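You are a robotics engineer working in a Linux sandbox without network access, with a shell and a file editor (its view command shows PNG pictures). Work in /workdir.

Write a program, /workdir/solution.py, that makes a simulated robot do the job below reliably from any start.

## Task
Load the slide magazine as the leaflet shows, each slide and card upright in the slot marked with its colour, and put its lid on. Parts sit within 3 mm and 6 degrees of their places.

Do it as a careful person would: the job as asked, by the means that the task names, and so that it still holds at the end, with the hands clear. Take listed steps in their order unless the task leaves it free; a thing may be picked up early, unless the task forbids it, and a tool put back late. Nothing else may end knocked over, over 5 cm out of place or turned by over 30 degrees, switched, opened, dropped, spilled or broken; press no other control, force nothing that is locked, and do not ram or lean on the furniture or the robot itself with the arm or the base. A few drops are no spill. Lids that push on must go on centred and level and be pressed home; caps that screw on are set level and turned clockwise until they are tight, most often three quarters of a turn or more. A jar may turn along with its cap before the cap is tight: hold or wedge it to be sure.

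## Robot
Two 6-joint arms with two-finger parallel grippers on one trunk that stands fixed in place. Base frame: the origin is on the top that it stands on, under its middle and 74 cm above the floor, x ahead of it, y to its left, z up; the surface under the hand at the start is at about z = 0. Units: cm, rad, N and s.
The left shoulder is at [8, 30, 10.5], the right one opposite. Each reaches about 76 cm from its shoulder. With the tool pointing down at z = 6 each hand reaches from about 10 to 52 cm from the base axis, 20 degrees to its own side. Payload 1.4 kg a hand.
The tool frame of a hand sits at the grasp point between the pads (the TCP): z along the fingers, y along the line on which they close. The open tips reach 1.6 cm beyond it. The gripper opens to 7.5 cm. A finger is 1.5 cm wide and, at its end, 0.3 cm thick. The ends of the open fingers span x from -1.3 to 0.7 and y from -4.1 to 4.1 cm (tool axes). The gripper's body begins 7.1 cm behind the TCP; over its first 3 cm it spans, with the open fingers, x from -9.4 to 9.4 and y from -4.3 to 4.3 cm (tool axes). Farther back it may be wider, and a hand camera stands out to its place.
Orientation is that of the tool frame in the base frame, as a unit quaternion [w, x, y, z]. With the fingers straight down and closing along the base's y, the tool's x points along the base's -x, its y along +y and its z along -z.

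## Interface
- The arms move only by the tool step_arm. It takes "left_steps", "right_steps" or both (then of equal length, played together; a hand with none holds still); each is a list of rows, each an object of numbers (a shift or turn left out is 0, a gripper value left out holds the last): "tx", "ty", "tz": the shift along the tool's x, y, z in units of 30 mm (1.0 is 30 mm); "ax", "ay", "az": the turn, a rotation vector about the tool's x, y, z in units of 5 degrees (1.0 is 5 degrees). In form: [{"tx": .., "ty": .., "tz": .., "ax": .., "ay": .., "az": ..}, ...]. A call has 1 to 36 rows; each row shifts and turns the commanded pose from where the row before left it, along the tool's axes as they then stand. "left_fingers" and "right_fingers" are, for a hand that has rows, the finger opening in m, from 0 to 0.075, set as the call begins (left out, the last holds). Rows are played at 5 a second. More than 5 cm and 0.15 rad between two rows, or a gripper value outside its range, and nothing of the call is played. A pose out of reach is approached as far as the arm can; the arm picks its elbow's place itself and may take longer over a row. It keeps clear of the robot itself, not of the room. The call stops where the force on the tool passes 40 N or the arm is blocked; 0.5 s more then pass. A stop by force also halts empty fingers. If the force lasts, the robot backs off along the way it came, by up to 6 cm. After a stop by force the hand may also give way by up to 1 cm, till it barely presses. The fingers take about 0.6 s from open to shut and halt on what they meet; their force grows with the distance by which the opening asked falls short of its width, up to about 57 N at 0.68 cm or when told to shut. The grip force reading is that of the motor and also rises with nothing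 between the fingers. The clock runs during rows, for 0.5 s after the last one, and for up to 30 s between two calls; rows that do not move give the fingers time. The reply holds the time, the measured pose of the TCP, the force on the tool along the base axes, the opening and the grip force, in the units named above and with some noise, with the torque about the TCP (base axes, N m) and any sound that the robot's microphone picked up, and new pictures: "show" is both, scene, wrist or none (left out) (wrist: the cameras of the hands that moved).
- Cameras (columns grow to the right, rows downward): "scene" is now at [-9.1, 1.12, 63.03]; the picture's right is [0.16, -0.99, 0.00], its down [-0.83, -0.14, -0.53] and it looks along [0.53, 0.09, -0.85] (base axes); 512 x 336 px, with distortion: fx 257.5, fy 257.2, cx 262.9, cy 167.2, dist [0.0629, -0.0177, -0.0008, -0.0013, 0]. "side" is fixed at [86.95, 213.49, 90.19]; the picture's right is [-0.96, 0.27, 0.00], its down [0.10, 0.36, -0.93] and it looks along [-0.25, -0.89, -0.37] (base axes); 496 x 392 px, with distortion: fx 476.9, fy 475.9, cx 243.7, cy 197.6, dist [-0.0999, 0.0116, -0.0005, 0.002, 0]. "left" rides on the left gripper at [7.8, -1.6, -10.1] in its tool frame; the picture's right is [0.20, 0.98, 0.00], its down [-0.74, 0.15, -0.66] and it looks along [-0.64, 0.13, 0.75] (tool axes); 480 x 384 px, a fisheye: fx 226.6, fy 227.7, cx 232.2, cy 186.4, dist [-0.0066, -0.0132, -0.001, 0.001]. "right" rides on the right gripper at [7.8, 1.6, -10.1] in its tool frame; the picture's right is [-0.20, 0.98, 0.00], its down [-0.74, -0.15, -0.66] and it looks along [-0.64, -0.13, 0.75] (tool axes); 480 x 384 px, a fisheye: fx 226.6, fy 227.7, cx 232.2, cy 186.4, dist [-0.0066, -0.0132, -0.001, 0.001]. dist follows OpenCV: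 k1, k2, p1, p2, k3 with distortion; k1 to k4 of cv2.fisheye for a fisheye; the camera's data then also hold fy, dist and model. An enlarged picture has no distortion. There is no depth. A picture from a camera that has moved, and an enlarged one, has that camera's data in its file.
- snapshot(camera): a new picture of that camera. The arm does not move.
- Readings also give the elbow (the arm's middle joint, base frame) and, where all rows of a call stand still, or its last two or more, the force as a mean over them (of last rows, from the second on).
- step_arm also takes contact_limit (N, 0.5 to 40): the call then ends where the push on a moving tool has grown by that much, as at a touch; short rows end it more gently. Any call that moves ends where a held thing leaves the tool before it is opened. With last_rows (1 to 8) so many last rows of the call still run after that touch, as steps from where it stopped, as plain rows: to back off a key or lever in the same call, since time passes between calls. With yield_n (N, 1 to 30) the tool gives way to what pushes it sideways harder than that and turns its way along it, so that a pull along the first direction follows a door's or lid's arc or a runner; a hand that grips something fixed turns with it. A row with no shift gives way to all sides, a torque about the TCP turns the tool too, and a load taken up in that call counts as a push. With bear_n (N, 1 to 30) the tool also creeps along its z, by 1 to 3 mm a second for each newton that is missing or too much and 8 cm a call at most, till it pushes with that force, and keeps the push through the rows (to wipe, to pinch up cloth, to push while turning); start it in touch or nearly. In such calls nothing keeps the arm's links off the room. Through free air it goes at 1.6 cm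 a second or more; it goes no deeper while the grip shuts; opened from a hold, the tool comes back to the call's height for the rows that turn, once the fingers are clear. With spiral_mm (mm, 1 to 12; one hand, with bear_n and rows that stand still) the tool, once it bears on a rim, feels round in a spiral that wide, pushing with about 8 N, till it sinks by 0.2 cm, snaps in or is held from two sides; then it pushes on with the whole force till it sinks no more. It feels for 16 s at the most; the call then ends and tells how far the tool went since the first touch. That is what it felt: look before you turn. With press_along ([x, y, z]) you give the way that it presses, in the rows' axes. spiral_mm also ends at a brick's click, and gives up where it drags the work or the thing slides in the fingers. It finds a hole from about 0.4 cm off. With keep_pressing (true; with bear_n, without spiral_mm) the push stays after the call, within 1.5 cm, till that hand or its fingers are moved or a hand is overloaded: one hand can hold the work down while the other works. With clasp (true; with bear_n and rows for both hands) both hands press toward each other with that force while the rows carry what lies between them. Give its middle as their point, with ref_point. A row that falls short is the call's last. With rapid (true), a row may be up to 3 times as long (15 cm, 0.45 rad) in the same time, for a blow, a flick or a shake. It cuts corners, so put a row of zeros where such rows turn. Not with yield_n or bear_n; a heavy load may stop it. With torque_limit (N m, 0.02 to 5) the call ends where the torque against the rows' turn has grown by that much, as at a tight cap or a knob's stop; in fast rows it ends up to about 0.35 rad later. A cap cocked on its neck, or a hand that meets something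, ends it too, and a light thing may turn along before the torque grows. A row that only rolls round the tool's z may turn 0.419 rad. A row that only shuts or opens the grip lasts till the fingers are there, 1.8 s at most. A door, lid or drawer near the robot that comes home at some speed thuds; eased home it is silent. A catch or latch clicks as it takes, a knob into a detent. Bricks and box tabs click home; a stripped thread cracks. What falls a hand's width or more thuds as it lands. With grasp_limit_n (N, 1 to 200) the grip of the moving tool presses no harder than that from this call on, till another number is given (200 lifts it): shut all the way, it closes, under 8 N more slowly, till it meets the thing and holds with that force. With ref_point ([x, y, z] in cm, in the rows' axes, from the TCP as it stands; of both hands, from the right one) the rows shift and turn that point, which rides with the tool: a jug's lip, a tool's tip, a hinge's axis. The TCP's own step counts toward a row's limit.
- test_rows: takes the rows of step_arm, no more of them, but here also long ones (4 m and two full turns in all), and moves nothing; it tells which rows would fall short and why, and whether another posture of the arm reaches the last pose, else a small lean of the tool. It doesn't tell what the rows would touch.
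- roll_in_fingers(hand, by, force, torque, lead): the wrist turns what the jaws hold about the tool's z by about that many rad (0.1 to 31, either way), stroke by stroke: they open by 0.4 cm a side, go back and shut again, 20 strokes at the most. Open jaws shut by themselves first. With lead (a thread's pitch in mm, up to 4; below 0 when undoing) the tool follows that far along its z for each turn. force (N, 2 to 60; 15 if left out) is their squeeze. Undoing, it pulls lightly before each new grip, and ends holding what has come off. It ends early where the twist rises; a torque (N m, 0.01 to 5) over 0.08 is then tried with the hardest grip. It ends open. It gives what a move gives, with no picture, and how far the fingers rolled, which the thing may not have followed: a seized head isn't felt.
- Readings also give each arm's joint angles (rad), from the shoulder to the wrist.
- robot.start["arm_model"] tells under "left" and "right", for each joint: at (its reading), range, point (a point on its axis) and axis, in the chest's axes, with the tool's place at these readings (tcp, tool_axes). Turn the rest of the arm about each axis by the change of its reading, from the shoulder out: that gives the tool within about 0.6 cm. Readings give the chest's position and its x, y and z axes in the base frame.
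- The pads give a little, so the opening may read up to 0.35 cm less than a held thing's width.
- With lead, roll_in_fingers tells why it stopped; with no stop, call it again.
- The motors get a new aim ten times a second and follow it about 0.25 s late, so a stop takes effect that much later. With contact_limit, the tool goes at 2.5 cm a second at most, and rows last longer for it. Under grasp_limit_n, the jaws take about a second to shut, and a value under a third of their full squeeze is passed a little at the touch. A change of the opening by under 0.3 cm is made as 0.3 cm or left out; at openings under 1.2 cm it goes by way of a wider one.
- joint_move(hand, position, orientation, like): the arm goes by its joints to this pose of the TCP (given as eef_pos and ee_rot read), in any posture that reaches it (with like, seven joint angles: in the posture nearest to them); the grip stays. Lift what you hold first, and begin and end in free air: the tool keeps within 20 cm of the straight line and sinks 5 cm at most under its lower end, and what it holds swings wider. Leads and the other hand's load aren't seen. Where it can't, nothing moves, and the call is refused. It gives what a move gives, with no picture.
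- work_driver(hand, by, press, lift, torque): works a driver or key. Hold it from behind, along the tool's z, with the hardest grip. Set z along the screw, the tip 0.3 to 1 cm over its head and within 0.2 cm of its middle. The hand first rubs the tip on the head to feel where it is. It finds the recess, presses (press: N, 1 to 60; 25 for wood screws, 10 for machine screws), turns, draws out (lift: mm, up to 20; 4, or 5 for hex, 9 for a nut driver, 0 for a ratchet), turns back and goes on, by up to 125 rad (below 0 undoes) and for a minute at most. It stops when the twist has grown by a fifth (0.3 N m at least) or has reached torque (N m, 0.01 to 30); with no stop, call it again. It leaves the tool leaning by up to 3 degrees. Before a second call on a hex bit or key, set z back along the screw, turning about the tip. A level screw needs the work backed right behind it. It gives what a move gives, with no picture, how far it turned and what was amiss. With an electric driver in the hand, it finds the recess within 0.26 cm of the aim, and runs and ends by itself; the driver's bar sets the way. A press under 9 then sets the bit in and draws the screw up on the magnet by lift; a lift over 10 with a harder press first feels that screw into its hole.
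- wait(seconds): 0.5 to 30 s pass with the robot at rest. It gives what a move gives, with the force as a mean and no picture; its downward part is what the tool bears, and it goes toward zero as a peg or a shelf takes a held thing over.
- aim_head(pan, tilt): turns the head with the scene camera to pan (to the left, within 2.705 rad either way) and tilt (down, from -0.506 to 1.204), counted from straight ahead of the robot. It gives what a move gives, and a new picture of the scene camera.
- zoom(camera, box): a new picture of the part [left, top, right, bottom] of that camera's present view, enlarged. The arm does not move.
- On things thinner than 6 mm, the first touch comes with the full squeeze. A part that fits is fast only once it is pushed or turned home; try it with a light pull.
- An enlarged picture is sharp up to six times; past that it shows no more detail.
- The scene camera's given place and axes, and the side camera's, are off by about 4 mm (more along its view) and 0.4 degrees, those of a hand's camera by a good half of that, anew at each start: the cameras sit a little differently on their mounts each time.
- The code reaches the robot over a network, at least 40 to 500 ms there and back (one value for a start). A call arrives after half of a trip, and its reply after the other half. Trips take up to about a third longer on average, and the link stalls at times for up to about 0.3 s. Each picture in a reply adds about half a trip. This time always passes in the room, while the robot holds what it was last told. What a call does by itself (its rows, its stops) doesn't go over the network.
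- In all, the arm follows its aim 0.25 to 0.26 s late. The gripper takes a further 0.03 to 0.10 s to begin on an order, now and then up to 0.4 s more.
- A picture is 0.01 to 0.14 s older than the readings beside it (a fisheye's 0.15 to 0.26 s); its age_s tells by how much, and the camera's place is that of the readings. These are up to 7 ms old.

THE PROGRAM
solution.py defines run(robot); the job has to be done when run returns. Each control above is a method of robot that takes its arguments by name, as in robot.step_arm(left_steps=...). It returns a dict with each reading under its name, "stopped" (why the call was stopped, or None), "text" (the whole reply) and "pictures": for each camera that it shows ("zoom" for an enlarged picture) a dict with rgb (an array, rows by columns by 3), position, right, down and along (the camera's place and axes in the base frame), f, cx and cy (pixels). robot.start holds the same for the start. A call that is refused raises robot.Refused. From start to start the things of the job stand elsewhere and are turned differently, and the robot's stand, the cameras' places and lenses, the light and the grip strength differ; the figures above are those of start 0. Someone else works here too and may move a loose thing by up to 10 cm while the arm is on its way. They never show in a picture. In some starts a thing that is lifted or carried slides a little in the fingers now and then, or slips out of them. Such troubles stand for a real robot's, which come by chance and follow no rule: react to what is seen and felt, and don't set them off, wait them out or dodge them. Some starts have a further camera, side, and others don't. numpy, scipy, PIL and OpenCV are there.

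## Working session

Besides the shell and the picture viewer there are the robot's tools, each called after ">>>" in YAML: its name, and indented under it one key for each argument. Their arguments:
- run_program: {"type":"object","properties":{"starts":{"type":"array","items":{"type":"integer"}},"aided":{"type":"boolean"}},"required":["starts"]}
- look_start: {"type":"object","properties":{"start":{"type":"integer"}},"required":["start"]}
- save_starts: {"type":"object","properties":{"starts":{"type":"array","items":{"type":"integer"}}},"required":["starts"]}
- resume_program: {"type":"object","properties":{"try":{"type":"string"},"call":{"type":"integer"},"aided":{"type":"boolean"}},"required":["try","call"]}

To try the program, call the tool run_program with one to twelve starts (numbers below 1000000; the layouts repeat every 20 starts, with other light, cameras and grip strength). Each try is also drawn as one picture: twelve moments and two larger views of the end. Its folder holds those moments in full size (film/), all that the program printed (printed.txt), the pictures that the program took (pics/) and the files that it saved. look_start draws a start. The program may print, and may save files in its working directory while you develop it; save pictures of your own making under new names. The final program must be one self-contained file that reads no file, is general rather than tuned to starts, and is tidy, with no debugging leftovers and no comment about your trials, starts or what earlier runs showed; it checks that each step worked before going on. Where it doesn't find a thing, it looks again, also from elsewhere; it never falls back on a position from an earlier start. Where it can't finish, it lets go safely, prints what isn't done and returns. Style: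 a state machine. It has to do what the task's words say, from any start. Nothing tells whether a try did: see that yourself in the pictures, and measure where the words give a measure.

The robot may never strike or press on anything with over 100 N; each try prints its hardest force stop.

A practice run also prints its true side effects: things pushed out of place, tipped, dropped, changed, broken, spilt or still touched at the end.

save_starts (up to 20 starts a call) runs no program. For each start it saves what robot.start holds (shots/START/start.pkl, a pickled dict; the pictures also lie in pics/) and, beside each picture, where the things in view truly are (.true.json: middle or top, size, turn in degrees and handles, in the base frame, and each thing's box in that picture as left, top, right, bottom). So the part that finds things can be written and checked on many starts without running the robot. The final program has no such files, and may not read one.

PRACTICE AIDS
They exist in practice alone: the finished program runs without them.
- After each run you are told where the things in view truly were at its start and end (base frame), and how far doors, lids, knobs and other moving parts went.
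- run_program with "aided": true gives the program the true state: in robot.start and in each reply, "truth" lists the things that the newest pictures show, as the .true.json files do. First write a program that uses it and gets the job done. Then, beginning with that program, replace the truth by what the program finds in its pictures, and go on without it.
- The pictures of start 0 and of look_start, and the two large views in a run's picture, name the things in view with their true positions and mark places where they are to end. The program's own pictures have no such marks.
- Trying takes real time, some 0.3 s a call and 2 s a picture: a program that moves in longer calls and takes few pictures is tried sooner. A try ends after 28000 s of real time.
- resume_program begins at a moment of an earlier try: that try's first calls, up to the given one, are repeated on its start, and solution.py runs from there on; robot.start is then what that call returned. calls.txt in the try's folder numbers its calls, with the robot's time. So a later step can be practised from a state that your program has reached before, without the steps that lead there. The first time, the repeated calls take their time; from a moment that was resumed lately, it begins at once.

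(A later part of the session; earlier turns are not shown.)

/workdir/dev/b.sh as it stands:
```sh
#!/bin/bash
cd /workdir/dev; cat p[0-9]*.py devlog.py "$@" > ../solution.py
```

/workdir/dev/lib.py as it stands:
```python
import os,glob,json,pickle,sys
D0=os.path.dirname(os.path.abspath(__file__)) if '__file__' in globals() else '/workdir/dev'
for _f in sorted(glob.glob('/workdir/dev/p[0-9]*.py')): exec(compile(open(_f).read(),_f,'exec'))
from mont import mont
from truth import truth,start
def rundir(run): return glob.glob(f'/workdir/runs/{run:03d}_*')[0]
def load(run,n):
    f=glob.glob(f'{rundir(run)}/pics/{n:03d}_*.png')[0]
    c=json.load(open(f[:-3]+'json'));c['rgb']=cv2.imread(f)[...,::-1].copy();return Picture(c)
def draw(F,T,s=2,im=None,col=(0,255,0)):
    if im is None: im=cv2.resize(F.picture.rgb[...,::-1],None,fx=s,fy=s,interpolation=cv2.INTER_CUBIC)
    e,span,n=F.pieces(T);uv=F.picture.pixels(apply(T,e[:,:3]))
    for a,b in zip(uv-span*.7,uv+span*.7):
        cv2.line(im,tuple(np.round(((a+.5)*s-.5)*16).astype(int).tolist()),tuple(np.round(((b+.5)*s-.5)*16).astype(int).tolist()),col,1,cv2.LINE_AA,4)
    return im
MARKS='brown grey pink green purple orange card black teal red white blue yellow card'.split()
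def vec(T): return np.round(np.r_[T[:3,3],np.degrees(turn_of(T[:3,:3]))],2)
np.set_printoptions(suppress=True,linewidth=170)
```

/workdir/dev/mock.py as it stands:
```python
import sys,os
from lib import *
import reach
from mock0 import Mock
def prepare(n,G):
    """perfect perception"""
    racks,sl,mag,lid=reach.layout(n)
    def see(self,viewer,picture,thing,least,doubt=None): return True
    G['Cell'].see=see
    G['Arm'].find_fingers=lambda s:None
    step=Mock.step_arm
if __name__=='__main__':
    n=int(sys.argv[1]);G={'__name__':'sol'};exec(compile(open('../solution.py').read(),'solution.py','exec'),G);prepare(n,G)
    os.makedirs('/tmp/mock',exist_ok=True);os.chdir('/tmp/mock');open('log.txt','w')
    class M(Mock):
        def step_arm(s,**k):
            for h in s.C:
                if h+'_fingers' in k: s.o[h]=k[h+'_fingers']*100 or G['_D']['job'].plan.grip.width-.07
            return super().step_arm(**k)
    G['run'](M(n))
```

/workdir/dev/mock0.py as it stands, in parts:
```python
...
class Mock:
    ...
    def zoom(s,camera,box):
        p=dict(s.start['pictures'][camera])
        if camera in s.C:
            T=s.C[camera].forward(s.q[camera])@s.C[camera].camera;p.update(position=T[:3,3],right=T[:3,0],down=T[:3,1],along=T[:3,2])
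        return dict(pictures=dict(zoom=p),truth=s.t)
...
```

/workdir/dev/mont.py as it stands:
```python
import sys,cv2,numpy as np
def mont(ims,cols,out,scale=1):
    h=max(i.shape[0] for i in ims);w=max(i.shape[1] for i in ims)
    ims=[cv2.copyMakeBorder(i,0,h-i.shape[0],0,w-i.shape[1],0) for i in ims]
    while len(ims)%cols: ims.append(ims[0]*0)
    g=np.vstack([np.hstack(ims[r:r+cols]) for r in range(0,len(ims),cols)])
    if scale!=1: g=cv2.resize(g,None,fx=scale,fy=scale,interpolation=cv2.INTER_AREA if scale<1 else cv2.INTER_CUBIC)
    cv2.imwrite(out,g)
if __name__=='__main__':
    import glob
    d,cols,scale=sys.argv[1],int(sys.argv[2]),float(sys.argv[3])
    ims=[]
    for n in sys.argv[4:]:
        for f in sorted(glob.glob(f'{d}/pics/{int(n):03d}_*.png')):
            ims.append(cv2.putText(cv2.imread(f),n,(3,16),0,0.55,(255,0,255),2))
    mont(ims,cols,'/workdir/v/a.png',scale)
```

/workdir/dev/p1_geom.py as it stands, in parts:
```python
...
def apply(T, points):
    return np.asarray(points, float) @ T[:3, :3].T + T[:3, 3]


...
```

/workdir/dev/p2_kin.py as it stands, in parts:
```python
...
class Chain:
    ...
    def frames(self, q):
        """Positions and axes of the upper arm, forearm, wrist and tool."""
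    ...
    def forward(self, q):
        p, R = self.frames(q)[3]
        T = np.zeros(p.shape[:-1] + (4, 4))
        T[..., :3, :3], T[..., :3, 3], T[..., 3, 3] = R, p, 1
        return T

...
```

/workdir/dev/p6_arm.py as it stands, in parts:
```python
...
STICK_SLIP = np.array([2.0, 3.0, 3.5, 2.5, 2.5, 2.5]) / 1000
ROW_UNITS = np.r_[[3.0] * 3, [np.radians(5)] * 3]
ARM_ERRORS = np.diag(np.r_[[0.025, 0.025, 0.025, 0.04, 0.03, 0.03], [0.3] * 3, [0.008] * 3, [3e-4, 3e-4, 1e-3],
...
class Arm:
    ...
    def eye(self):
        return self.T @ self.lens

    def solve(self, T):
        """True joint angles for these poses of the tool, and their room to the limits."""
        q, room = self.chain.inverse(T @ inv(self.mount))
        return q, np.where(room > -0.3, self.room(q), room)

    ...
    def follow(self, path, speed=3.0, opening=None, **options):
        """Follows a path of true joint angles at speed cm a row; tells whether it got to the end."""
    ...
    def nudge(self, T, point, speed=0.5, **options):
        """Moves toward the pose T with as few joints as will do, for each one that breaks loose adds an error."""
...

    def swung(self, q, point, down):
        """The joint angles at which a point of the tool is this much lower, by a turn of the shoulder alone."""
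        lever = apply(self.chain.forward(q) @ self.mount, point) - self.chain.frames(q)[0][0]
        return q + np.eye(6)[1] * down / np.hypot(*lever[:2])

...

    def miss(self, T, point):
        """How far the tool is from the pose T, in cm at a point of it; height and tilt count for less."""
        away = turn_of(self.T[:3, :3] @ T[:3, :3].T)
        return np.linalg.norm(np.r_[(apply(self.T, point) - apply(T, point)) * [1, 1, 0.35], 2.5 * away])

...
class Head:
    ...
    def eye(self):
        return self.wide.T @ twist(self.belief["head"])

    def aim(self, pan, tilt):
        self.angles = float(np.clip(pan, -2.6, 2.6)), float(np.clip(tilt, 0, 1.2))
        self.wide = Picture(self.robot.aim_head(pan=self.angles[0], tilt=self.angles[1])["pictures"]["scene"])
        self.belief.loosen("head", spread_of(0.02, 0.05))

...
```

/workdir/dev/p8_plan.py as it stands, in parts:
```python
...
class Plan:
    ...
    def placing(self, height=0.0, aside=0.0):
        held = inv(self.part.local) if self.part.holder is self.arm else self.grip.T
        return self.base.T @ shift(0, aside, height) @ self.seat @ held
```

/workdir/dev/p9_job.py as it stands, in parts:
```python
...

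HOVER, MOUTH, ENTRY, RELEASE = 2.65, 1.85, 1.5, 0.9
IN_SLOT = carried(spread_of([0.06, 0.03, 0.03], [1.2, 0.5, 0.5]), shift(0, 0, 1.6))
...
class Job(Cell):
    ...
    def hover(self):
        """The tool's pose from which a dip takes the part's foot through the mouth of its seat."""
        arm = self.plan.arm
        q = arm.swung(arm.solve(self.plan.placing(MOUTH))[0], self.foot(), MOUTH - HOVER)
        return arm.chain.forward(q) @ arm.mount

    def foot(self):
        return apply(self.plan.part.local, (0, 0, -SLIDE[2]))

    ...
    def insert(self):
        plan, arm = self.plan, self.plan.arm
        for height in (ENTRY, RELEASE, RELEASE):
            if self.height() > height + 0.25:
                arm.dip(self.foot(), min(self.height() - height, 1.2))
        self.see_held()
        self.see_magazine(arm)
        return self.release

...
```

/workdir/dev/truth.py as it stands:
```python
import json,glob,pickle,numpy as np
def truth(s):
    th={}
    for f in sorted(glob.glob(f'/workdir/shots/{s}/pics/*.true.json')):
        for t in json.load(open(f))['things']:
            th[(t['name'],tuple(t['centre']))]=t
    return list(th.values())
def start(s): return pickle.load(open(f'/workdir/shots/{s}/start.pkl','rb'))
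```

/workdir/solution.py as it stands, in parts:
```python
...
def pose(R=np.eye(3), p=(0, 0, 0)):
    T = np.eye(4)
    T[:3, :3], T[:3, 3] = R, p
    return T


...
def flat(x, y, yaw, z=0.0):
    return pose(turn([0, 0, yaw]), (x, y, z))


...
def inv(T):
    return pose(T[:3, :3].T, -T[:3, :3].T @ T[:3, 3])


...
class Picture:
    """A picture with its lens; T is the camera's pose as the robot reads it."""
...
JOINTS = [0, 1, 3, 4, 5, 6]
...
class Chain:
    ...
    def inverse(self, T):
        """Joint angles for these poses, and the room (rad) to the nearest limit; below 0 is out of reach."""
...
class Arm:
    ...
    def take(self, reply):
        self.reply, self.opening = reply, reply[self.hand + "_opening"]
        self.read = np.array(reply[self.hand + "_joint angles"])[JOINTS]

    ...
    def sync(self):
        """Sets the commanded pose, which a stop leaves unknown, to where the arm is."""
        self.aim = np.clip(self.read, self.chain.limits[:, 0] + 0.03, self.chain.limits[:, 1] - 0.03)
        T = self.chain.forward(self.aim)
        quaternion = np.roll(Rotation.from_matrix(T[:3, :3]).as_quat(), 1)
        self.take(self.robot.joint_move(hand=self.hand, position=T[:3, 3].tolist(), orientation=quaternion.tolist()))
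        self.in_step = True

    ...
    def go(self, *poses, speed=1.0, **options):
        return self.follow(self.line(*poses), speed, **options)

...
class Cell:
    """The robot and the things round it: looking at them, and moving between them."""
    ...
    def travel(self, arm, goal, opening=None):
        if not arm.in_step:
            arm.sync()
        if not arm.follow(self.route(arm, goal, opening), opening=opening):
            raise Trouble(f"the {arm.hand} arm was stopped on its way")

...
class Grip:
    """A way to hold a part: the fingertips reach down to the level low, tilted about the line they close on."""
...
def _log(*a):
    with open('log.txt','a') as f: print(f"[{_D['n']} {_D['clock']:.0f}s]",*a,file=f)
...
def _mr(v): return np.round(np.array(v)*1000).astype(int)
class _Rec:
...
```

```bash
cd /workdir/dev; python3 - <<'EOF'
s=open('p6_arm.py').read()
a=s.index('    def swung');b=s.index('    def miss(')
s=s[:a]+'''    def lever(self, q, point):
        """How far a point of the tool is from the shoulder, seen from above."""
        return np.hypot(*(apply(self.chain.forward(q) @ self.mount, point) - self.chain.frames(q)[0][0])[:2])

    def dip(self, point, down):
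        """Lowers a point of the tool by the shoulder alone: friction holds the other joints, so it keeps its course."""
        return self.follow(np.linspace(self.q, self.q + SHOULDER * down / self.lever(self.q, point), 4), 0.3)

'''+s[b:]
s=s.replace("ROW_UNITS =","SHOULDER = np.eye(6)[1]\nROW_UNITS =")
open('p6_arm.py','w').write(s)
s=open('p9_job.py').read()
s=s.replace('''        q = arm.swung(arm.solve(self.plan.placing(MOUTH))[0], self.foot(), MOUTH - HOVER)
        return arm.chain.forward(q) @ arm.mount''','''        q = arm.solve(self.plan.placing(MOUTH))[0]
        return arm.chain.forward(q - SHOULDER * max(0.018, 0.5 / arm.lever(q, self.foot()))) @ arm.mount''')
s=s.replace('''        for height in (ENTRY, RELEASE, RELEASE):
            if self.height() > height + 0.25:
                arm.dip(self.foot(), min(self.height() - height, 1.2))
''','''        lever = arm.lever(arm.q, self.foot())
        for _ in range(5):
            height = self.height()
            if height < RELEASE + 0.25:
                break
            if height > MOUTH or lever > 28:
                arm.dip(self.foot(), height - max(RELEASE, min(MOUTH - 0.01 * lever, height - 0.02 * lever)))
            else:
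                arm.nudge(plan.placing(max(RELEASE, height - 0.5)), self.foot(), 0.15)
            if arm.aim[1] - arm.read[1] > 0.033:
                break
''')
s=s.replace("HOVER, MOUTH, ENTRY, RELEASE = 2.65, 1.85, 1.5, 0.9","HOVER, MOUTH, RELEASE = 2.6, 1.9, 0.9")
open('p9_job.py','w').write(s)
EOF
./b.sh; python3 mock.py 8; tail -7 /tmp/mock/log.txt; python3 mock.py 2; tail -7 /tmp/mock/log.txt
```

```text
[339 0s]     nudge [ 0.04  0.14 -0.   -0.05  0.02  0.28] -> [ 0.01  0.05 -0.01 -0.27  0.09  0.24] [ 0  0  0  0 -7  0] lag [0 0 0 0 0 0] [0 0 0 0 0 0] [0, 0, 0]
[339 0s] INSERT left card op=0.22999999999999998 off=[ 0.09 -0.03  2.47 -1.05 -0.22  0.24]
[340 0s]     dip 0.89 [ 0.1  -0.08  2.47 -1.05 -0.22  0.24] -> [0.01 0.09 1.58 0.35 0.51 0.24] [ 0 28  0  0  0  0] lag [0 0 0 0 0 0] [0 0 0 0 0 0] [0 0] [0, 0, 0]
[341 0s]     dip 0.64 [0.01 0.09 1.58 0.35 0.51 0.24] -> [-0.06  0.23  0.94  1.38  1.05  0.24] [ 0 20  0  0  0  0] lag [0 0 0 0 0 0] [0 0 0 0 0 0] [0 0] [0, 0, 0]
[343 0s] RELEASE left card op=0.22999999999999998 off=[-0.01  0.17  0.94  1.38  1.05  0.24]
[347 0s] CHOOSE left card op=0.9000000000000001 off=[0. 0. 0. 0. 0. 0.]
[347 0s] END cpu 15.994923224999999
[335 0s] INSERT left card op=0.22999999999999998 off=[-0.1  -0.18  2.4  -2.63  0.41 -0.27]
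[336 0s]     dip 0.62 [-0.11 -0.3   2.41 -2.63  0.41 -0.27] -> [-0.06  0.08  1.8   0.53 -0.06 -0.27] [ 0 56  0  0  0  0] lag [0 0 0 0 0 0] [0 0 0 0 0 0] [0 0] [0, 0, 0]
[337 0s]     nudge [-0.07 -0.06  0.5   0.01  0.53 -0.27] -> [-0.01 -0.   -0.01 -0.02  0.04  0.02] [ -5 -10  24 -23   0   0] lag [0 0 0 0 0 0] [0 0 0 0 0 0] [0, 0, 0]
[338 0s]     nudge [-0.01 -0.    0.39 -0.02  0.04  0.02] -> [ 0.01 -0.    0.13  0.03  1.06  0.02] [ 0 25  0 -7  0  0] lag [0 0 0 0 0 0] [0 0 0 0 0 0] [0, 0, 0]
[340 0s] RELEASE left card op=0.22999999999999998 off=[-0.01 -0.05  1.03  1.05 -0.13  0.02]
[344 0s] CHOOSE left card op=0.9000000000000001 off=[0. 0. 0. 0. 0. 0.]
[344 0s] END cpu 15.383295445
```

>>> run_program:
  starts: [8,2]
  aided: true

```text
start 8: the program ran to its end; ended at 576 s after 362 calls; force stops 0; side effects: none; picture: runs/015_start8/film.png
truly, at the start (base frame, cm): slide magazine middle [41.4, 16.8, 1.9], turned -136.0 degrees; index card middle [12.2, -6.4, 3.8], turned -126.0 degrees; yellow slide middle [21.7, 6.5, 3.3], turned -126.0 degrees; blue slide middle [17.0, 0.1, 3.3], turned -126.0 degrees; white slide middle [24.7, -0.6, 4.5], turned -126.0 degrees; red slide middle [62.1, 46.2, 4.5], turned -116.0 degrees; teal slide middle [29.4, 5.8, 4.5], turned -126.0 degrees; black slide middle [26.5, 13.0, 3.3], turned -126.0 degrees; index card middle [54.4, 45.4, 3.8], turned -116.0 degrees; orange slide middle [57.9, 52.6, 3.3], turned -116.0 degrees; purple slide middle [19.9, -7.1, 4.5], turned -126.0 degrees; green slide middle [51.0, 38.2, 3.3], turned -116.0 degrees; pink slide middle [55.2, 31.7, 4.5], turned -116.0 degrees; grey slide middle [58.6, 39.0, 4.5], turned -116.0 degrees; brown slide middle [47.5,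 31.0, 3.3], turned -116.0 degrees; magazine lid middle [36.8, -15.4, 3.6], turned -155.0 degrees
truly, at the end (base frame, cm): slide magazine middle [41.4, 16.8, 1.9], turned -136.0 degrees; index card middle [42.2, 16.0, 4.6], turned 44.0 degrees; yellow slide middle [38.9, 19.5, 4.1], turned 44.0 degrees; blue slide middle [39.4, 18.9, 4.1], turned 44.0 degrees; white slide middle [40.1, 17.9, 5.1], turned 50.0 degrees; red slide middle [40.6, 17.7, 4.1], turned -136.0 degrees; teal slide middle [41.3, 16.9, 5.0], turned 48.0 degrees; black slide middle [41.7, 16.6, 4.1], turned -136.0 degrees; index card middle [38.4, 20.1, 4.6], turned -136.0 degrees; orange slide middle [43.2, 15.2, 4.9], turned -126.0 degrees; purple slide middle [43.5, 14.6, 5.0], turned 52.0 degrees; green slide middle [43.9, 14.2, 4.1], turned -136.0 degrees; pink slide middle [44.4, 13.7, 4.1], turned -136.0 degrees; grey slide middle [45.0, 13.1, 4.1], turned -136.0 degrees; brown slide middle [45.7, 12.6, 5.0], turned -134.0 degrees; magazine lid middle [36.8, -15.4, 3.6], turned -155.0 degrees

start 2: the program ran to its end; ended at 653 s after 362 calls; force stops 0; side effects: pw index is still touched; picture: runs/015_start2/film.png
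truly, at the start (base frame, cm): slide magazine middle [23.0, 29.5, 1.9], turned -85.0 degrees; index card middle [9.4, -3.5, 3.8], turned -116.0 degrees; yellow slide middle [16.3, 11.0, 3.3], turned -116.0 degrees; blue slide middle [12.9, 3.8, 3.3], turned -116.0 degrees; white slide middle [20.5, 4.5, 4.5], turned -116.0 degrees; red slide middle [26.4, 59.6, 4.5], turned -118.0 degrees; teal slide middle [24.0, 11.7, 4.5], turned -116.0 degrees; black slide middle [19.8, 18.2, 3.3], turned -116.0 degrees; index card middle [18.7, 59.2, 3.8], turned -118.0 degrees; orange slide middle [22.4, 66.3, 3.3], turned -118.0 degrees; purple slide middle [17.1, -2.7, 4.5], turned -116.0 degrees; green slide middle [15.0, 52.1, 3.3], turned -118.0 degrees; pink slide middle [18.9, 45.5, 4.5], turned -118.0 degrees; grey slide middle [22.7, 52.6, 4.5], turned -118.0 degrees; brown slide middle [11.2, 45.0, 3.3], turned -118.0 degrees; magazine lid middle [38.9, 4.7, 3.6], turned -130.0 degrees
truly, at the end (base frame, cm): slide magazine middle [23.1, 29.5, 1.9], turned -85.0 degrees; index card middle [24.2, 29.6, 4.6], turned -85.0 degrees; yellow slide middle [12.1, 29.3, 1.0], turned -95.0 degrees; blue slide middle [20.2, 29.3, 4.1], turned -85.0 degrees; white slide middle [21.0, 29.3, 4.1], turned -85.0 degrees; red slide middle [21.8, 29.5, 4.1], turned 95.0 degrees; teal slide middle [22.6, 29.4, 4.1], turned -85.0 degrees; black slide middle [23.4, 29.5, 4.1], turned -85.0 degrees; index card middle [18.7, 59.2, 11.1], turned -117.0 degrees; orange slide middle [24.9, 29.8, 4.1], turned 95.0 degrees; purple slide middle [25.8, 29.7, 4.1], turned -85.0 degrees; green slide middle [26.6, 29.9, 4.1], turned 95.0 degrees; pink slide middle [27.4, 30.0, 4.1], turned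 95.0 degrees; grey slide middle [28.1, 30.0, 4.1], turned 95.0 degrees; brown slide middle [29.0, 30.0, 4.1], turned -85.0 degrees; magazine lid middle [38.9, 4.7, 3.6], turned -130.0 degrees
n f(self,*a,**kw)
  File "solution.py", line 1313, in carry
    self.travel(arm, arm.solve(self.highest(arm, plan.placing(0, -0.6), HOVER + 1, self.rise(plan.seat)))[0])
    ~~~~~~~~~~~^^^^^^^^^^^^^^^^^^^^^^^^^^^^^^^^^^^^^^^^^^^^^^^^^^^^^^^^^^^^^^^^^^^^^^^^^^^^^^^^^^^^^^^^^^^^^^
  File "solution.py", line 1116, in travel
    if not arm.follow(self.route(arm, goal, opening), opening=opening):
                      ~~~~~~~~~~^^^^^^^^^^^^^^^^^^^^
  File "solution.py", line 1111, in route
    raise Trouble(f"the {arm.hand} arm finds no free way")
<run_path>.Trouble: the left arm finds no free way
```

```bash
cd /workdir/dev; grep -E "INSERT|dip|RELEASE|CHOOSE|STOP|SOUND" ../runs/015_start8/log.txt | sed -e 's/  */ /g' | cut -c1-200 | head -75
```

```text
[12 20s] CHOOSE 
[16 33s] CHOOSE left brown op=2.46
[35 61s] INSERT left brown op=0.2 off=[ 0.16 0.13 2.66 1.25 -0.22 0.65]
[36 63s] dip 1.18 [ 0.17 0.19 2.66 1.25 -0.22 0.65] -> [ 0.14 0.15 2.18 0.62 -0.31 0.67] [ 0 13 -2 0 2 0] lag [ 1 -7 4 -5 17 9] [ 1 31 6 -5 5 4] [-16 16] [-0.5, 0.7, 4.3]
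[37 65s] dip 0.84 [ 0.14 0.15 2.18 0.62 -0.31 0.67] -> [ 0.05 0.11 2.18 0.62 -0.31 0.79] [-2 0 0 0 0 0] lag [ 1 31 6 -5 5 4] [ 3 36 6 -5 5 4] [-16 16] [-1.0, 0.0, 4.2]
[39 65s] RELEASE left brown op=0.2 off=[ 0.21 0.09 2.12 0.43 -0.34 0.72]
[43 69s] CHOOSE left brown op=0.82 off=[ 0.15 -0.1 0.74 -3.1 -36.49 5.26]
[64 101s] INSERT left grey op=0.2 off=[-0.06 0.18 2.71 1.25 0.3 -0.37]
[65 103s] dip 1.22 [-0.07 0.24 2.71 1.25 0.3 -0.37] -> [-0.06 -0.08 1.48 -0.52 0.15 -0.36] [ 0 27 7 -3 2 0] lag [ 3 21 6 -2 -5 -7] [ 3 21 -1 1 -7 -4] [-17 19] [-1.3, 1.3, 0.4]
[66 105s] dip 0.58 [-0.06 -0.08 1.48 -0.52 0.15 -0.36] -> [-0.11 -0.07 1.04 -1. 0.2 -0.34] [ 0 12 0 -4 2 0] lag [ 3 21 -1 1 -7 -4] [ 3 21 -1 5 -7 -4] [-17 19] [-0.3, 1.0, 0.4]
[68 105s] RELEASE left grey op=0.2 off=[ 0.15 0.03 0.97 -1.08 0.14 -0.37]
[72 109s] CHOOSE left grey op=1.01 off=[ 0.04 0.01 -0.02 -0.28 0.35 -0.1 ]
[88 134s] INSERT left pink op=0.2 off=[-0. 0.07 2.68 2.04 0. 0.59]
[89 136s] dip 1.18 [-0. 0.16 2.68 2.04 0. 0.59] -> [ 0.05 0.03 1.79 0.72 -0.12 0.51] [ 2 23 0 0 3 0] lag [ 3 -22 0 1 -14 3] [ 1 26 0 1 -8 3] [-18 21] [-1.2, 2.4, 2.0]
[90 138s] dip 0.81 [ 0.05 0.03 1.79 0.72 -0.12 0.51] -> [ 0.02 -0.05 1.14 -0.14 -0.2 0.54] [ 0 17 0 -2 2 0] lag [ 1 26 0 1 -8 3] [ 1 24 0 3 -7 3] [-18 21] [-0.1, -0.5, 1.7]
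[92 138s] RELEASE left pink op=0.2 off=[ 0.2 -0.01 1.08 -0.2 -0.23 0.41]
[96 143s] CHOOSE left pink op=1.01 off=[ 0.02 -0. -0.01 -0.02 0.15 0.12]
[111 166s] INSERT left green op=0.23 off=[ 0.03 0.1 2.48 1.04 0.9 -0.13]
[112 169s] dip 0.98 [-0.01 0.15 2.48 1.04 0.9 -0.13] -> [-0.07 -0.01 1.39 -0.45 0.66 -0.09] [ 0 28 0 -2 5 0] lag [ 3 11 6 -3 -11 -11] [ 3 18 6 -1 -11 -4] [-20 21] [-0.6, 0.0, 0.2]
[113 170s] dip 0.49 [-0.07 -0.01 1.39 -0.45 0.66 -0.09] -> [-0.06 -0.05 0.73 -1.24 0.49 -0.14] [ 1 17 0 -3 2 0] lag [ 3 18 6 -1 -11 -4] [ 2 16 6 2 -8 -4] [-20 21] [-0.4, 0.8, 0.7]
[115 170s] RELEASE left green op=0.23 off=[ 0.11 0.03 0.69 -1.31 0.47 -0.1 ]
[119 174s] CHOOSE left green op=0.82 off=[ 0.04 -0.01 -0.01 0.23 0.25 -0.12]
[137 209s] INSERT left purple op=0.23 off=[ 0.08 -0.04 2.5 -0.69 0.1 -1.36]
[138 211s] dip 0.99 [ 0.08 -0.07 2.5 -0.69 0.1 -1.36] -> [ 0.05 0.04 1.95 0.13 0.39 -1.52] [ 0 14 0 0 0 -3] lag [ 5 -12 6 -2 -6 -3] [ 3 32 6 -2 -6 0] [-20 21] [-0.1, 0.2, 5.3]
[139 213s] dip 0.78 [ 0.05 0.04 1.95 0.13 0.39 -1.52] -> [ 0.01 -0.05 2.01 0.02 0.3 -1.57] [ 2 0 -2 0 1 1] lag [ 3 32 6 -2 -6 0] [ 1 41 8 -2 -7 -1] [-20 21] [-2.3, 1.6, 5.3]
[141 213s] RELEASE left purple op=0.23 off=[-0.12 -0.06 1.98 0.13 0.29 -1.6 ]
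[145 218s] CHOOSE left purple op=0.82 off=[ 0.15 -0.32 0.6 7.01 11.72 0.18]
[162 246s] INSERT left orange op=0.23 off=[ 0.01 0.13 2.44 0.77 0.15 -1.14]
[163 248s] dip 0.93 [ 0.01 0.16 2.44 0.77 0.15 -1.14] -> [-0.01 0.14 2.1 0.21 0.1 -1.17] [ 0 11 -2 0 1 -1] lag [ 3 -10 3 -4 -12 -8] [ 3 32 5 -4 -7 -3] [-21 19] [-2.3, 1.0, 4.0]
[164 250s] dip 0.77 [-0.01 0.14 2.1 0.21 0.1 -1.17] -> [-0.01 0.11 2.02 0.02 0.08 -1.25] [ 0 2 0 0 0 -2] lag [ 3 32 5 -4 -7 -3] [ 3 37 5 -4 -6 -1] [-21 19] [-2.1, 1.1, 3.9]
[166 250s] RELEASE left orange op=0.23 off=[ 0.19 0.18 2.04 0.06 0.16 -1.41]
[170 254s] CHOOSE left orange op=0.86 off=[-0.08 -0.19 0.51 -5.65 18.09 3.51]
[183 283s] INSERT left card op=0.27 off=[ 0.1 -0.09 2.49 -0.9 -0.25 0.46]
[184 286s] dip 0.97 [ 0.11 -0.13 2.49 -0.9 -0.25 0.46] -> [0.24 0.01 1.51 0.47 0.12 0.48] [-4 27 -1 -4 0 -5] lag [ 4 11 19 -16 -13 2] [ 8 16 8 -1 -7 7] [-21 17] [-0.6, 0.6, 0.4]
[185 287s] dip 0.61 [0.24 0.01 1.51 0.47 0.12 0.48] -> [0.2 0.01 0.89 1.18 0.32 0.42] [ 1 17 0 -4 0 0] lag [ 8 16 8 -1 -7 7] [ 3 16 7 3 -7 5] [-21 17] [-0.5, -0.4, 1.4]
[187 287s] RELEASE left card op=0.27 off=[ 0.06 -0.04 0.84 1.26 0.32 0.46]
[191 292s] CHOOSE left card op=0.9 off=[-0.04 -0.02 -0.02 0.11 -0.26 0.01]
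[196 305s] CHOOSE right black op=2.38
[213 331s] INSERT right black op=0.2 off=[-0.09 -0.07 3.01 0.28 0.98 0.55]
[214 334s] dip 1.68 [-0.14 -0.06 3.01 0.28 0.98 0.55] -> [ 0.03 -0.03 1.79 0.48 -0.15 0.56] [ 0 18 7 -5 0 0] lag [ -3 -31 6 -6 -4 -11] [-3 28 -1 -1 -4 -5] [-20 16] [-1.1, -1.2, 0.9]
[215 336s] dip 0.89 [ 0.03 -0.03 1.79 0.48 -0.15 0.56] -> [ 0.05 -0.03 1.25 0.56 -0.59 0.56] [ 0 10 0 -2 0 0] lag [-3 28 -1 -1 -4 -5] [-3 22 -1 1 -4 -5] [-20 16] [-1.4, -2.7, 0.3]
[216 337s] dip 0.35 [ 0.05 -0.03 1.25 0.56 -0.59 0.56] -> [ 0.07 -0.02 0.93 0.6 -0.87 0.56] [ 0 6 0 -1 0 0] lag [-3 22 -1 1 -4 -5] [-3 22 -1 2 -4 -5] [-20 16] [-2.0, -0.5, 2.1]
[218 337s] RELEASE right black op=0.2 off=[-0.06 -0.02 1.09 0.44 -0.67 0.55]
[222 342s] CHOOSE right black op=1.01 off=[0.18 0.65 0.4 1.12 6.79 1.97]
[240 381s] INSERT left teal op=0.23 off=[ 0.02 -0.05 2.47 -0.96 0.63 -0.44]
[241 383s] dip 0.94 [-0.01 -0.09 2.47 -0.96 0.63 -0.44] -> [-0.03 -0.04 2.02 -0.3 0.94 -0.43] [ 0 14 -2 1 0 0] lag [ 4 -10 6 5 15 13] [ 4 26 8 4 7 5] [-20 14] [-0.9, -0.5, 4.4]
[242 385s] dip 0.72 [-0.03 -0.04 2.02 -0.3 0.94 -0.43] -> [-0.1 -0.07 1.95 -0.23 0.99 -0.44] [2 2 0 0 0 2] lag [ 4 26 8 4 7 5] [ 2 32 8 4 7 3] [-20 14] [-2.8, 1.6, 4.7]
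[243 387s] dip 0.72 [-0.1 -0.07 1.95 -0.23 0.99 -0.44] -> [-0.09 -0.1 1.99 -0.23 0.99 -0.44] [ 0 1 -3 2 0 0] lag [ 2 32 8 4 7 3] [ 2 33 11 2 7 3] [-20 14] [-2.1, 1.2, 5.2]
[245 387s] RELEASE left teal op=0.23 off=[-0.18 -0.08 2.02 -0.15 0.94 -0.5 ]
[249 391s] CHOOSE left teal op=0.82 off=[ 0.03 -0.07 0.81 1.04 33.27 -0.18]
[262 413s] INSERT left red op=0.2 off=[ 0.06 0.05 2.36 1.04 0.01 -0.09]
[263 416s] dip 0.82 [ 0.06 0.09 2.36 1.04 0.01 -0.09] -> [-0.07 -0.08 1.66 -0.24 -0.15 -0.11] [-5 20 2 -6 -1 -9] lag [ 6 8 16 -12 9 3] [ 9 15 6 1 9 12] [-20 12] [0.1, 1.2, 0.7]
[264 418s] dip 0.71 [-0.07 -0.08 1.66 -0.24 -0.15 -0.11] -> [-0.17 -0.13 1.21 -0.81 -0.2 0.06] [-3 14 0 -4 0 0] lag [ 9 15 6 1 9 12] [ 7 18 6 5 8 5] [-20 12] [-0.2, 0.2, 0.9]
[265 419s] dip 0.31 [-0.17 -0.13 1.21 -0.81 -0.2 0.06] -> [-0.18 -0.14 0.87 -1.27 -0.19 0.07] [ 0 11 0 -3 1 0] lag [ 7 18 6 5 8 5] [ 4 16 6 8 7 5] [-20 12] [0.8, 0.1, 1.0]
[267 419s] RELEASE left red op=0.2 off=[ 0.05 0.02 0.79 -1.26 -0.15 -0.05]
[271 424s] CHOOSE left red op=0.82 off=[-0.03 0.04 0.37 0.62 -6.78 -0.24]
[286 456s] INSERT left white op=0.23 off=[ 0.05 -0.06 2.4 -0.95 0.33 -0.85]
[287 458s] dip 0.85 [ 0.04 -0.1 2.4 -0.95 0.33 -0.85] -> [ 0.01 -0.03 2.05 -0.38 0.55 -0.95] [ 0 10 0 0 0 -2] lag [ 7 -12 7 0 -11 -5] [ 5 28 7 0 -8 -3] [-19 13] [-1.7, 0.7, 5.0]
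[288 460s] dip 0.70 [ 0.01 -0.03 2.05 -0.38 0.55 -0.95] -> [ 0.01 -0.02 2.05 -0.34 0.55 -1.06] [ 0 0 0 0 0 -2] lag [ 5 28 7 0 -8 -3] [ 5 33 7 0 -8 -1] [-19 13] [-1.1, 1.0, 5.0]
[290 460s] RELEASE left white op=0.23 off=[-0.14 -0.09 2.03 -0.35 0.5 -1.15]
[294 464s] CHOOSE left white op=0.82 off=[-0.17 0.4 -0.31 3.5 3.45 5.57]
[308 493s] INSERT left blue op=0.23 off=[ 0.09 -0.03 2.42 -1.19 -0.27 0.84]
[309 495s] dip 0.86 [ 0.1 -0.08 2.42 -1.19 -0.27 0.84] -> [ 0.15 0.08 1.81 -0.22 0.07 0.97] [-2 18 0 0 2 0] lag [12 6 3 2 -6 11] [ 7 20 3 2 -8 5] [-18 12] [0.0, -0.6, 1.6]
[310 497s] dip 0.68 [ 0.15 0.08 1.81 -0.22 0.07 0.97] -> [ 0.13 -0.03 1.24 0.29 0.31 0.85] [ 2 17 0 -7 0 0] lag [ 7 20 3 2 -8 5] [ 3 16 3 9 -7 5] [-18 12] [-0.8, 0.7, 1.2]
[311 499s] dip 0.34 [ 0.13 -0.03 1.24 0.29 0.31 0.85] -> [ 0.12 -0.01 1.01 0.6 0.46 0.85] [ 0 7 0 -1 0 0] lag [ 3 16 3 9 -7 5] [ 3 19 3 8 -7 5] [-18 12] [0.2, 0.1, 0.7]
[313 499s] RELEASE left blue op=0.23 off=[ 0.01 -0.02 0.97 0.68 0.47 0.84]
[317 503s] CHOOSE left blue op=0.86 off=[-0.02 -0.02 -0. 0.43 -0.18 0.13]
[332 534s] INSERT left yellow op=0.23 off=[ 0.04 0.01 2.45 -1.32 -0.12 0.92]
[333 536s] dip 0.89 [ 0.05 -0.05 2.45 -1.32 -0.12 0.92] -> [ 0.11 0.04 1.93 -0.47 0.03 0.85] [ 0 16 0 -2 4 -2] lag [12 -9 3 -2 -5 -6] [ 5 23 3 0 -9 -2] [-18 12] [-0.3, 0.8, 2.8]
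[334 538s] dip 0.67 [ 0.11 0.04 1.93 -0.47 0.03 0.85] -> [0.11 0.04 1.37 0.2 0.35 0.85] [ 0 17 0 -4 0 0] lag [ 5 23 3 0 -9 -2] [ 5 16 3 4 -8 -2] [-18 12] [0.1, 0.5, 1.1]
[335 540s] dip 0.47 [0.11 0.04 1.37 0.2 0.35 0.85] -> [0.02 0.06 0.97 0.76 0.63 0.74] [ 2 12 0 -1 0 0] lag [ 5 16 3 4 -8 -2] [ 3 15 3 5 -8 -2] [-18 12] [-0.9, 0.4, 1.1]
[337 540s] RELEASE left yellow op=0.23 off=[-0.01 -0.02 0.98 0.75 0.51 0.8 ]
[341 544s] CHOOSE left yellow op=0.82 off=[ 0.01 0. 0. -0.05 0.04 0.04]
[354 565s] INSERT left card op=0.23 off=[0.08 0.06 2.44 0.85 1.13 0.1 ]
[355 569s] dip 0.87 [0.03 0.1 2.44 0.85 1.13 0.1 ] -> [-0.05 -0. 1.61 -0.37 0.85 0.09] [-2 25 2 -7 2 -3] lag [ 5 12 10 -8 8 4] [ 6 16 3 4 6 7] [-18 15] [0.3, 0.4, 2.2]
```

```bash
cd /workdir/dev; sed -e 's/  */ /g' ../runs/015_start8/log.txt > /tmp/l.txt; awk '/CARRY left grey/,/APPROACH left pink/' /tmp/l.txt | cut -c1-170; awk '/CARRY left teal/,/APPROACH left red/' /tmp/l.txt | cut -c1-170
```

```text
[53 87s] CARRY left grey op=0.2 off=[-27.63 -9.18 6.92 -0.03 0.28 19.61]
[55 91s] #23 grey s=0.89 c=0.00 n=16 d=[ 0. -0. 0.01 -0.02 -0.02 -0.03] sd=[0.09 0.03 0.06] 0.1s
[56 91s] #24 magazine s=0.77 c=0.94 n=151 d=[-0.04 -0.09 0.08 0.03 0.06 -0.11] sd=[0.18 0.18 0.11] 0.4s
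[56 91s] ALIGN left grey op=0.2 off=[ 0.08 -0.54 6.09 -0.67 -0.41 0.32]
[58 94s] #25 grey s=0.81 c=0.00 n=16 d=[ 0.01 -0.01 0.01 0.01 -0.07 -0.07] sd=[0.09 0.03 0.05] 0.1s
[59 94s] #26 magazine s=0.77 c=0.95 n=132 d=[ 0.01 0.05 -0.01 0.01 0.07 -0. ] sd=[0.11 0.12 0.06] 0.4s
[60 96s] nudge [-0.25 -0.07 -0.28 0.11 0.42 0.01] -> [ 0.09 0.14 -0.08 -0.11 -0.71 1.08] [-4 -2 1 -4 11 19] lag [ 1 13 12 -15 16 1] [ 5 -19 6 -2 15 8] [1.9, -1.1, 0.1]
[61 97s] nudge [ 0.09 0.14 -0.08 -0.11 -0.71 1.08] -> [ 0.03 0.22 -0.08 0.18 -0.49 0.85] [ 0 0 0 2 -2 -6] lag [ 5 -19 6 -2 15 8] [ 3 -24 6 -4 -16 -12] [1.7, -2.2, 0.7]
[62 99s] nudge [ 0.03 0.22 -0.08 0.18 -0.49 0.85] -> [-0.14 0.14 -0.18 0.25 0.26 0.12] [ 0 0 0 0 -9 -16] lag [ 3 -24 6 -4 -16 -12] [ 3 -28 6 -19 -17 -14] [1.8, -1.2, -0.5
[63 100s] nudge [-0.14 0.14 -0.18 0.25 0.26 0.12] -> [ 0.09 -0.04 0.13 -0.31 -0.46 0.12] [ 0 -7 0 -9 0 0] lag [ 3 -28 6 -19 -17 -14] [ 3 -25 6 -16 -5 -4] [0.9, -1.6, -0.2
[64 101s] nudge [ 0.09 -0.04 0.13 -0.31 -0.46 0.12] -> [ 0.12 -0.05 0.1 -0.06 -0.27 -0.37] [ 0 1 0 -4 0 -12] lag [ 3 -25 6 -16 -5 -4] [ 3 21 6 -2 -5 -7] [-0.5, 0.0, 1.1]
[64 101s] INSERT left grey op=0.2 off=[-0.06 0.18 2.71 1.25 0.3 -0.37]
[65 103s] dip 1.22 [-0.07 0.24 2.71 1.25 0.3 -0.37] -> [-0.06 -0.08 1.48 -0.52 0.15 -0.36] [ 0 27 7 -3 2 0] lag [ 3 21 6 -2 -5 -7] [ 3 21 -1 1 -7 -4] [-17 19] [-1.3, 1.3,
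[66 105s] dip 0.58 [-0.06 -0.08 1.48 -0.52 0.15 -0.36] -> [-0.11 -0.07 1.04 -1. 0.2 -0.34] [ 0 12 0 -4 2 0] lag [ 3 21 -1 1 -7 -4] [ 3 21 -1 5 -7 -4] [-17 19] [-0.3, 1.0,
[67 105s] #27 grey s=0.73 c=0.00 n=8 d=[ 0. -0.01 0. 0. 0.01 -0.07] sd=[0.09 0.03 0.05] 0.1s
[68 105s] #28 magazine s=0.79 c=0.95 n=129 d=[-0.05 -0.03 0.01 -0.01 0.08 -0.11] sd=[0.11 0.11 0.06] 0.4s
[68 105s] RELEASE left grey op=0.2 off=[ 0.15 0.03 0.97 -1.08 0.14 -0.37]
[71 109s] #29 magazine s=0.78 c=0.95 n=132 d=[-0.04 -0.01 0.05 -0.04 0.06 0.15] sd=[0.1 0.11 0.05] 0.4s
[72 109s] #30 grey s=0.63 c=0.00 n=18 d=[ 0.06 0.02 -0.05 -0.32 0.4 -0.16] sd=[0.08 0.06 0.05] 0.1s
[72 109s] CHOOSE left grey op=1.01 off=[ 0.04 0.01 -0.02 -0.28 0.35 -0.1 ]
[72 109s] APPROACH left pink op=1.01 grip=[ 0.97 0. 3.09 169.14 0. -61.56] cost=0.25 q=[0.12 0.71 1.1 1.06 2.22 1.15]
[230 364s] CARRY left teal op=0.23 off=[ -15.96 0.02 6.42 -1.09 0.54 -170.46]
[232 372s] #129 teal s=0.82 c=0.00 n=20 d=[-0. 0. 0.01 0.02 0.09 0.04] sd=[0.06 0.03 0.07] 0.1s
[233 372s] #130 magazine s=0.79 c=0.94 n=147 d=[-0.03 0.14 -0.02 0.08 -0.05 0.06] sd=[0.18 0.2 0.07] 0.4s
[233 372s] ALIGN left teal op=0.23 off=[-0.2 0.47 6.56 0.12 -0.19 -0.3 ]
[235 375s] #131 teal s=0.81 c=0.00 n=20 d=[ 0. 0.01 0.01 -0.05 0.01 -0.02] sd=[0.05 0.03 0.06] 0.1s
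[236 375s] #132 magazine s=0.81 c=0.87 n=133 d=[ 0.04 -0.02 -0. 0.03 -0. -0.08] sd=[0.12 0.11 0.05] 0.4s
[237 377s] nudge [ 0.19 0.07 -0.17 -0.08 0.11 0.42] -> [ 0.14 0.01 -0.11 -0.33 0.46 -1.04] [ -3 0 -2 -2 -12 -28] lag [ 7 7 18 -8 -12 7] [ 6 -23 10 -3 -12 -8] [1.3, -0.7, 
[238 378s] nudge [ 0.14 0.01 -0.11 -0.33 0.46 -1.04] -> [ 0.1 0.06 -0.01 -0.54 0.39 0.1 ] [-2 -3 0 6 0 19] lag [ 6 -23 10 -3 -12 -8] [ 6 -24 8 13 -7 11] [2.3, -0.5, 0.1]
[239 380s] nudge [ 0.1 0.06 -0.01 -0.54 0.39 0.1 ] -> [-0.04 -0.08 -0.03 -0.86 0.74 -0.47] [ 0 0 0 1 -9 -9] lag [ 6 -24 8 13 -7 11] [ 4 -10 8 4 -10 -9] [1.7, -0.1, 0.2]
[240 381s] nudge [-0.04 -0.08 -0.03 -0.86 0.74 -0.47] -> [-0.05 -0.02 -0.08 -0.73 0.75 -0.45] [ 0 0 2 -1 4 0] lag [ 4 -10 8 4 -10 -9] [ 4 -10 6 5 15 13] [2.1, -0.2, 0.3]
[240 381s] INSERT left teal op=0.23 off=[ 0.02 -0.05 2.47 -0.96 0.63 -0.44]
[241 383s] dip 0.94 [-0.01 -0.09 2.47 -0.96 0.63 -0.44] -> [-0.03 -0.04 2.02 -0.3 0.94 -0.43] [ 0 14 -2 1 0 0] lag [ 4 -10 6 5 15 13] [ 4 26 8 4 7 5] [-20 14] [-0.9, -0.5
[242 385s] dip 0.72 [-0.03 -0.04 2.02 -0.3 0.94 -0.43] -> [-0.1 -0.07 1.95 -0.23 0.99 -0.44] [2 2 0 0 0 2] lag [ 4 26 8 4 7 5] [ 2 32 8 4 7 3] [-20 14] [-2.8, 1.6, 4.7]
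[243 387s] dip 0.72 [-0.1 -0.07 1.95 -0.23 0.99 -0.44] -> [-0.09 -0.1 1.99 -0.23 0.99 -0.44] [ 0 1 -3 2 0 0] lag [ 2 32 8 4 7 3] [ 2 33 11 2 7 3] [-20 14] [-2.1, 1.2, 5.2
[244 387s] #133 teal s=0.78 c=0.00 n=20 d=[-0. 0.02 0.01 0.02 0.06 -0.02] sd=[0.05 0.03 0.06] 0.1s
[245 387s] #134 magazine s=0.81 c=0.88 n=132 d=[-0.09 -0.05 -0.03 -0.04 0.05 0.03] sd=[0.11 0.11 0.05] 0.4s
[245 387s] RELEASE left teal op=0.23 off=[-0.18 -0.08 2.02 -0.15 0.94 -0.5 ]
[248 391s] #135 magazine s=0.82 c=0.92 n=135 d=[-0.01 -0.01 0.07 0.05 -0.01 0.09] sd=[0.1 0.1 0.05] 0.4s
[249 391s] #136 teal s=0.27 c=0.00 n=16 d=[-0. -0.04 -0. 0.97 -0.03 0.13] sd=[0.07 0.06 0.05] 0.1s
[249 391s] #137 W teal s=0.84 c=0.00 n=20 d=[ 0.03 -0.07 0.81 1.04 33.28 -0.18] sd=[0.41 0.31 0.6 ] 0.1s
[249 391s] CHOOSE left teal op=0.82 off=[ 0.03 -0.07 0.81 1.04 33.27 -0.18]
[249 391s] APPROACH left red op=0.82 grip=[ 2.76 0. 2.92 159.66 0. -83.11] cost=1.03 q=[-0.06 0.82 1.06 0.64 2.36 0.79]
```

```bash
cd /workdir/dev; python3 - <<'EOF'
from lib import *
s=start(8)
for k in ('left_eef_pos','left_ee_rot','left_joint angles'): print(k,s[k])
print({k:v for k,v in s['pictures']['left'].items() if k!='rgb'})
print(s['arm_model']['left'])
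for r in (6,7,8,10,11):
    print(r,os.listdir(rundir(r)))
EOF
```

```text
left_eef_pos [18.93, 52.64, 11.58]
left_ee_rot [-0.005, -0.004, 1.0, -0.002]
left_joint angles [-0.915, 0.059, 0.0, 1.803, 1.29, 1.578, -0.906]
{'position': array([11.25, 50.94, 21.61]), 'right': array([-0.212 ,  0.9773,  0.001 ]), 'down': array([0.7452, 0.1611, 0.6472]), 'along': array([ 0.6323,  0.1379, -0.7623]), 'f': 226.6, 'cx': 232.2, 'cy': 186.4, 'fy': 227.7, 'dist': array([-0.0066, -0.0132, -0.001 ,  0.001 ]), 'model': 'fisheye', 'age_s': 0.211}
{'at': [-0.9142, 0.05969, 0.0, 1.80205, 1.28927, 1.57778, -0.90583], 'range': [[-2.58309, 3.01942], [-1.53589, 2.05949], [0.0, 0.0], [0.03491, 3.05433], [-1.53589, 1.53589], [0.03491, 3.10669], [-2.05949, 2.05949]], 'point': [[6.0, 30.0, -4.09], [7.22, 31.58, 0.0], [7.22, 31.58, 0.0], [8.18, 32.83, 26.36], [23.56, 52.79, 25.07], [25.93, 55.86, 17.64], [23.48, 52.72, 14.15]], 'axis': [[0.0, 0.0, -1.0], [-0.7921, 0.6104, 0.0], [0.0, 0.0, 0.0], [-0.7921, 0.6104, 0.0], [-0.7921, 0.6104, 0.0], [0.6103, 0.7921, -0.0094], [0.0113, 0.0032, 0.9999]], 'slides': [False, False, False, False, False, False, False], 'tcp': [18.93, 52.64, 1.1], 'tool_axes': [[-0.9999, -0.0084, 0.0113], [-0.0084, 1.0, -0.0031], [-0.0113, -0.0032, -0.9999]]}
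6 ['film', 'calls.txt', 'solution.py', 'printed.txt', 'pics', 'film.png']
7 ['film', 'calls.txt', 'solution.py', 'printed.txt', 'pics', 'film.png']
8 ['film', 'calls.txt', 'solution.py', 'printed.txt', 'pics', 'film.png']
10 ['film', 'calls.txt', 'solution.py', 'printed.txt', 'pics', 'film.png']
11 ['film', 'calls.txt', 'solution.py', 'printed.txt', 'pics', 'out.pkl', 'film.png']
```

```bash
cd /workdir/dev; cat > e7.py <<'EOF'
def run(robot):
    c=Cell(_Rec(robot));a=c.arms[0];h='left';rng=np.random.default_rng(1)
    def rep(tag):
        r=a.reply;qj=np.array(r[h+'_joint angles'])[JOINTS]
        T=pose(Rotation.from_quat(np.roll(r[h+'_ee_rot'],-1)).as_matrix(),r[h+'_eef_pos']);qp=a.chain.inverse(T)[0]
        P=Picture(robot.zoom(camera=h,box=[200,150,260,210])['pictures']['zoom']).T@inv(a.chain.camera);qc=a.chain.inverse(P)[0]
        r2=robot.wait(seconds=1);q2=np.array(r2[h+'_joint angles'])[JOINTS];a.take(r2)
        _log(tag,'pose-j',_mr(qp-qj),'pic-j',_mr(qc-qj),'later-j',_mr(q2-qj),'cm pose',np.round(T[:3,3]-a.chain.forward(qj)[:3,3],2),'pic',np.round(P[:3,3]-a.chain.forward(qj)[:3,3],2),'lag',_mr(a.aim-q2))
    a.sync()
    for x,y,yaw,t in ((43,15,-136,20),(41,17,-136,40),(23,29,-85,10)):
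        c.travel(a,a.solve(flat(x,y,np.radians(yaw),9)@Grip(0,np.radians(t),0,1.4,.3,0).T)[0]);rep('go')
        for i in range(2):
            T=a.T
            for k in range(2): a.follow(np.linspace(a.q,a.q+SHOULDER*.022,4),.3);rep('dip')
            a.go(T);rep('back')
EOF
./b.sh e7.py; python3 -c "
import ast;ast.parse(open('../solution.py').read())"
```

```text
(no output)
```

>>> run_program:
  starts: [8]
  aided: true

```text
start 8: the program ran to its end; ended at 78 s after 64 calls; force stops 0; side effects: none; picture: runs/016_start8/film.png
truly, at the start (base frame, cm): slide magazine middle [41.4, 16.8, 1.9], turned -136.0 degrees; index card middle [12.2, -6.4, 3.8], turned -126.0 degrees; yellow slide middle [21.7, 6.5, 3.3], turned -126.0 degrees; blue slide middle [17.0, 0.1, 3.3], turned -126.0 degrees; white slide middle [24.7, -0.6, 4.5], turned -126.0 degrees; red slide middle [62.1, 46.2, 4.5], turned -116.0 degrees; teal slide middle [29.4, 5.8, 4.5], turned -126.0 degrees; black slide middle [26.5, 13.0, 3.3], turned -126.0 degrees; index card middle [54.4, 45.4, 3.8], turned -116.0 degrees; orange slide middle [57.9, 52.6, 3.3], turned -116.0 degrees; purple slide middle [19.9, -7.1, 4.5], turned -126.0 degrees; green slide middle [51.0, 38.2, 3.3], turned -116.0 degrees; pink slide middle [55.2, 31.7, 4.5], turned -116.0 degrees; grey slide middle [58.6, 39.0, 4.5], turned -116.0 degrees; brown slide middle [47.5, 31.0, 3.3], turned -116.0 degrees; magazine lid middle [36.8, -15.4, 3.6], turned -155.0 degrees
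truly, at the end (base frame, cm): slide magazine middle [41.4, 16.8, 1.9], turned -136.0 degrees; index card middle [12.2, -6.4, 3.8], turned -126.0 degrees; yellow slide middle [21.7, 6.5, 3.3], turned -126.0 degrees; blue slide middle [17.0, 0.1, 3.3], turned -126.0 degrees; white slide middle [24.7, -0.6, 4.5], turned -126.0 degrees; red slide middle [62.1, 46.2, 4.5], turned -116.0 degrees; teal slide middle [29.4, 5.8, 4.5], turned -126.0 degrees; black slide middle [26.5, 13.0, 3.3], turned -126.0 degrees; index card middle [54.4, 45.4, 3.8], turned -116.0 degrees; orange slide middle [57.9, 52.6, 3.3], turned -116.0 degrees; purple slide middle [19.9, -7.1, 4.5], turned -126.0 degrees; green slide middle [51.0, 38.2, 3.3], turned -116.0 degrees; pink slide middle [55.2, 31.7, 4.5], turned -116.0 degrees; grey slide middle [58.6, 39.0, 4.5], turned -116.0 degrees; brown slide middle [47.5, 31.0, 3.3], turned -116.0 degrees; magazine lid middle [36.8, -15.4, 3.6], turned -155.0 degrees
```

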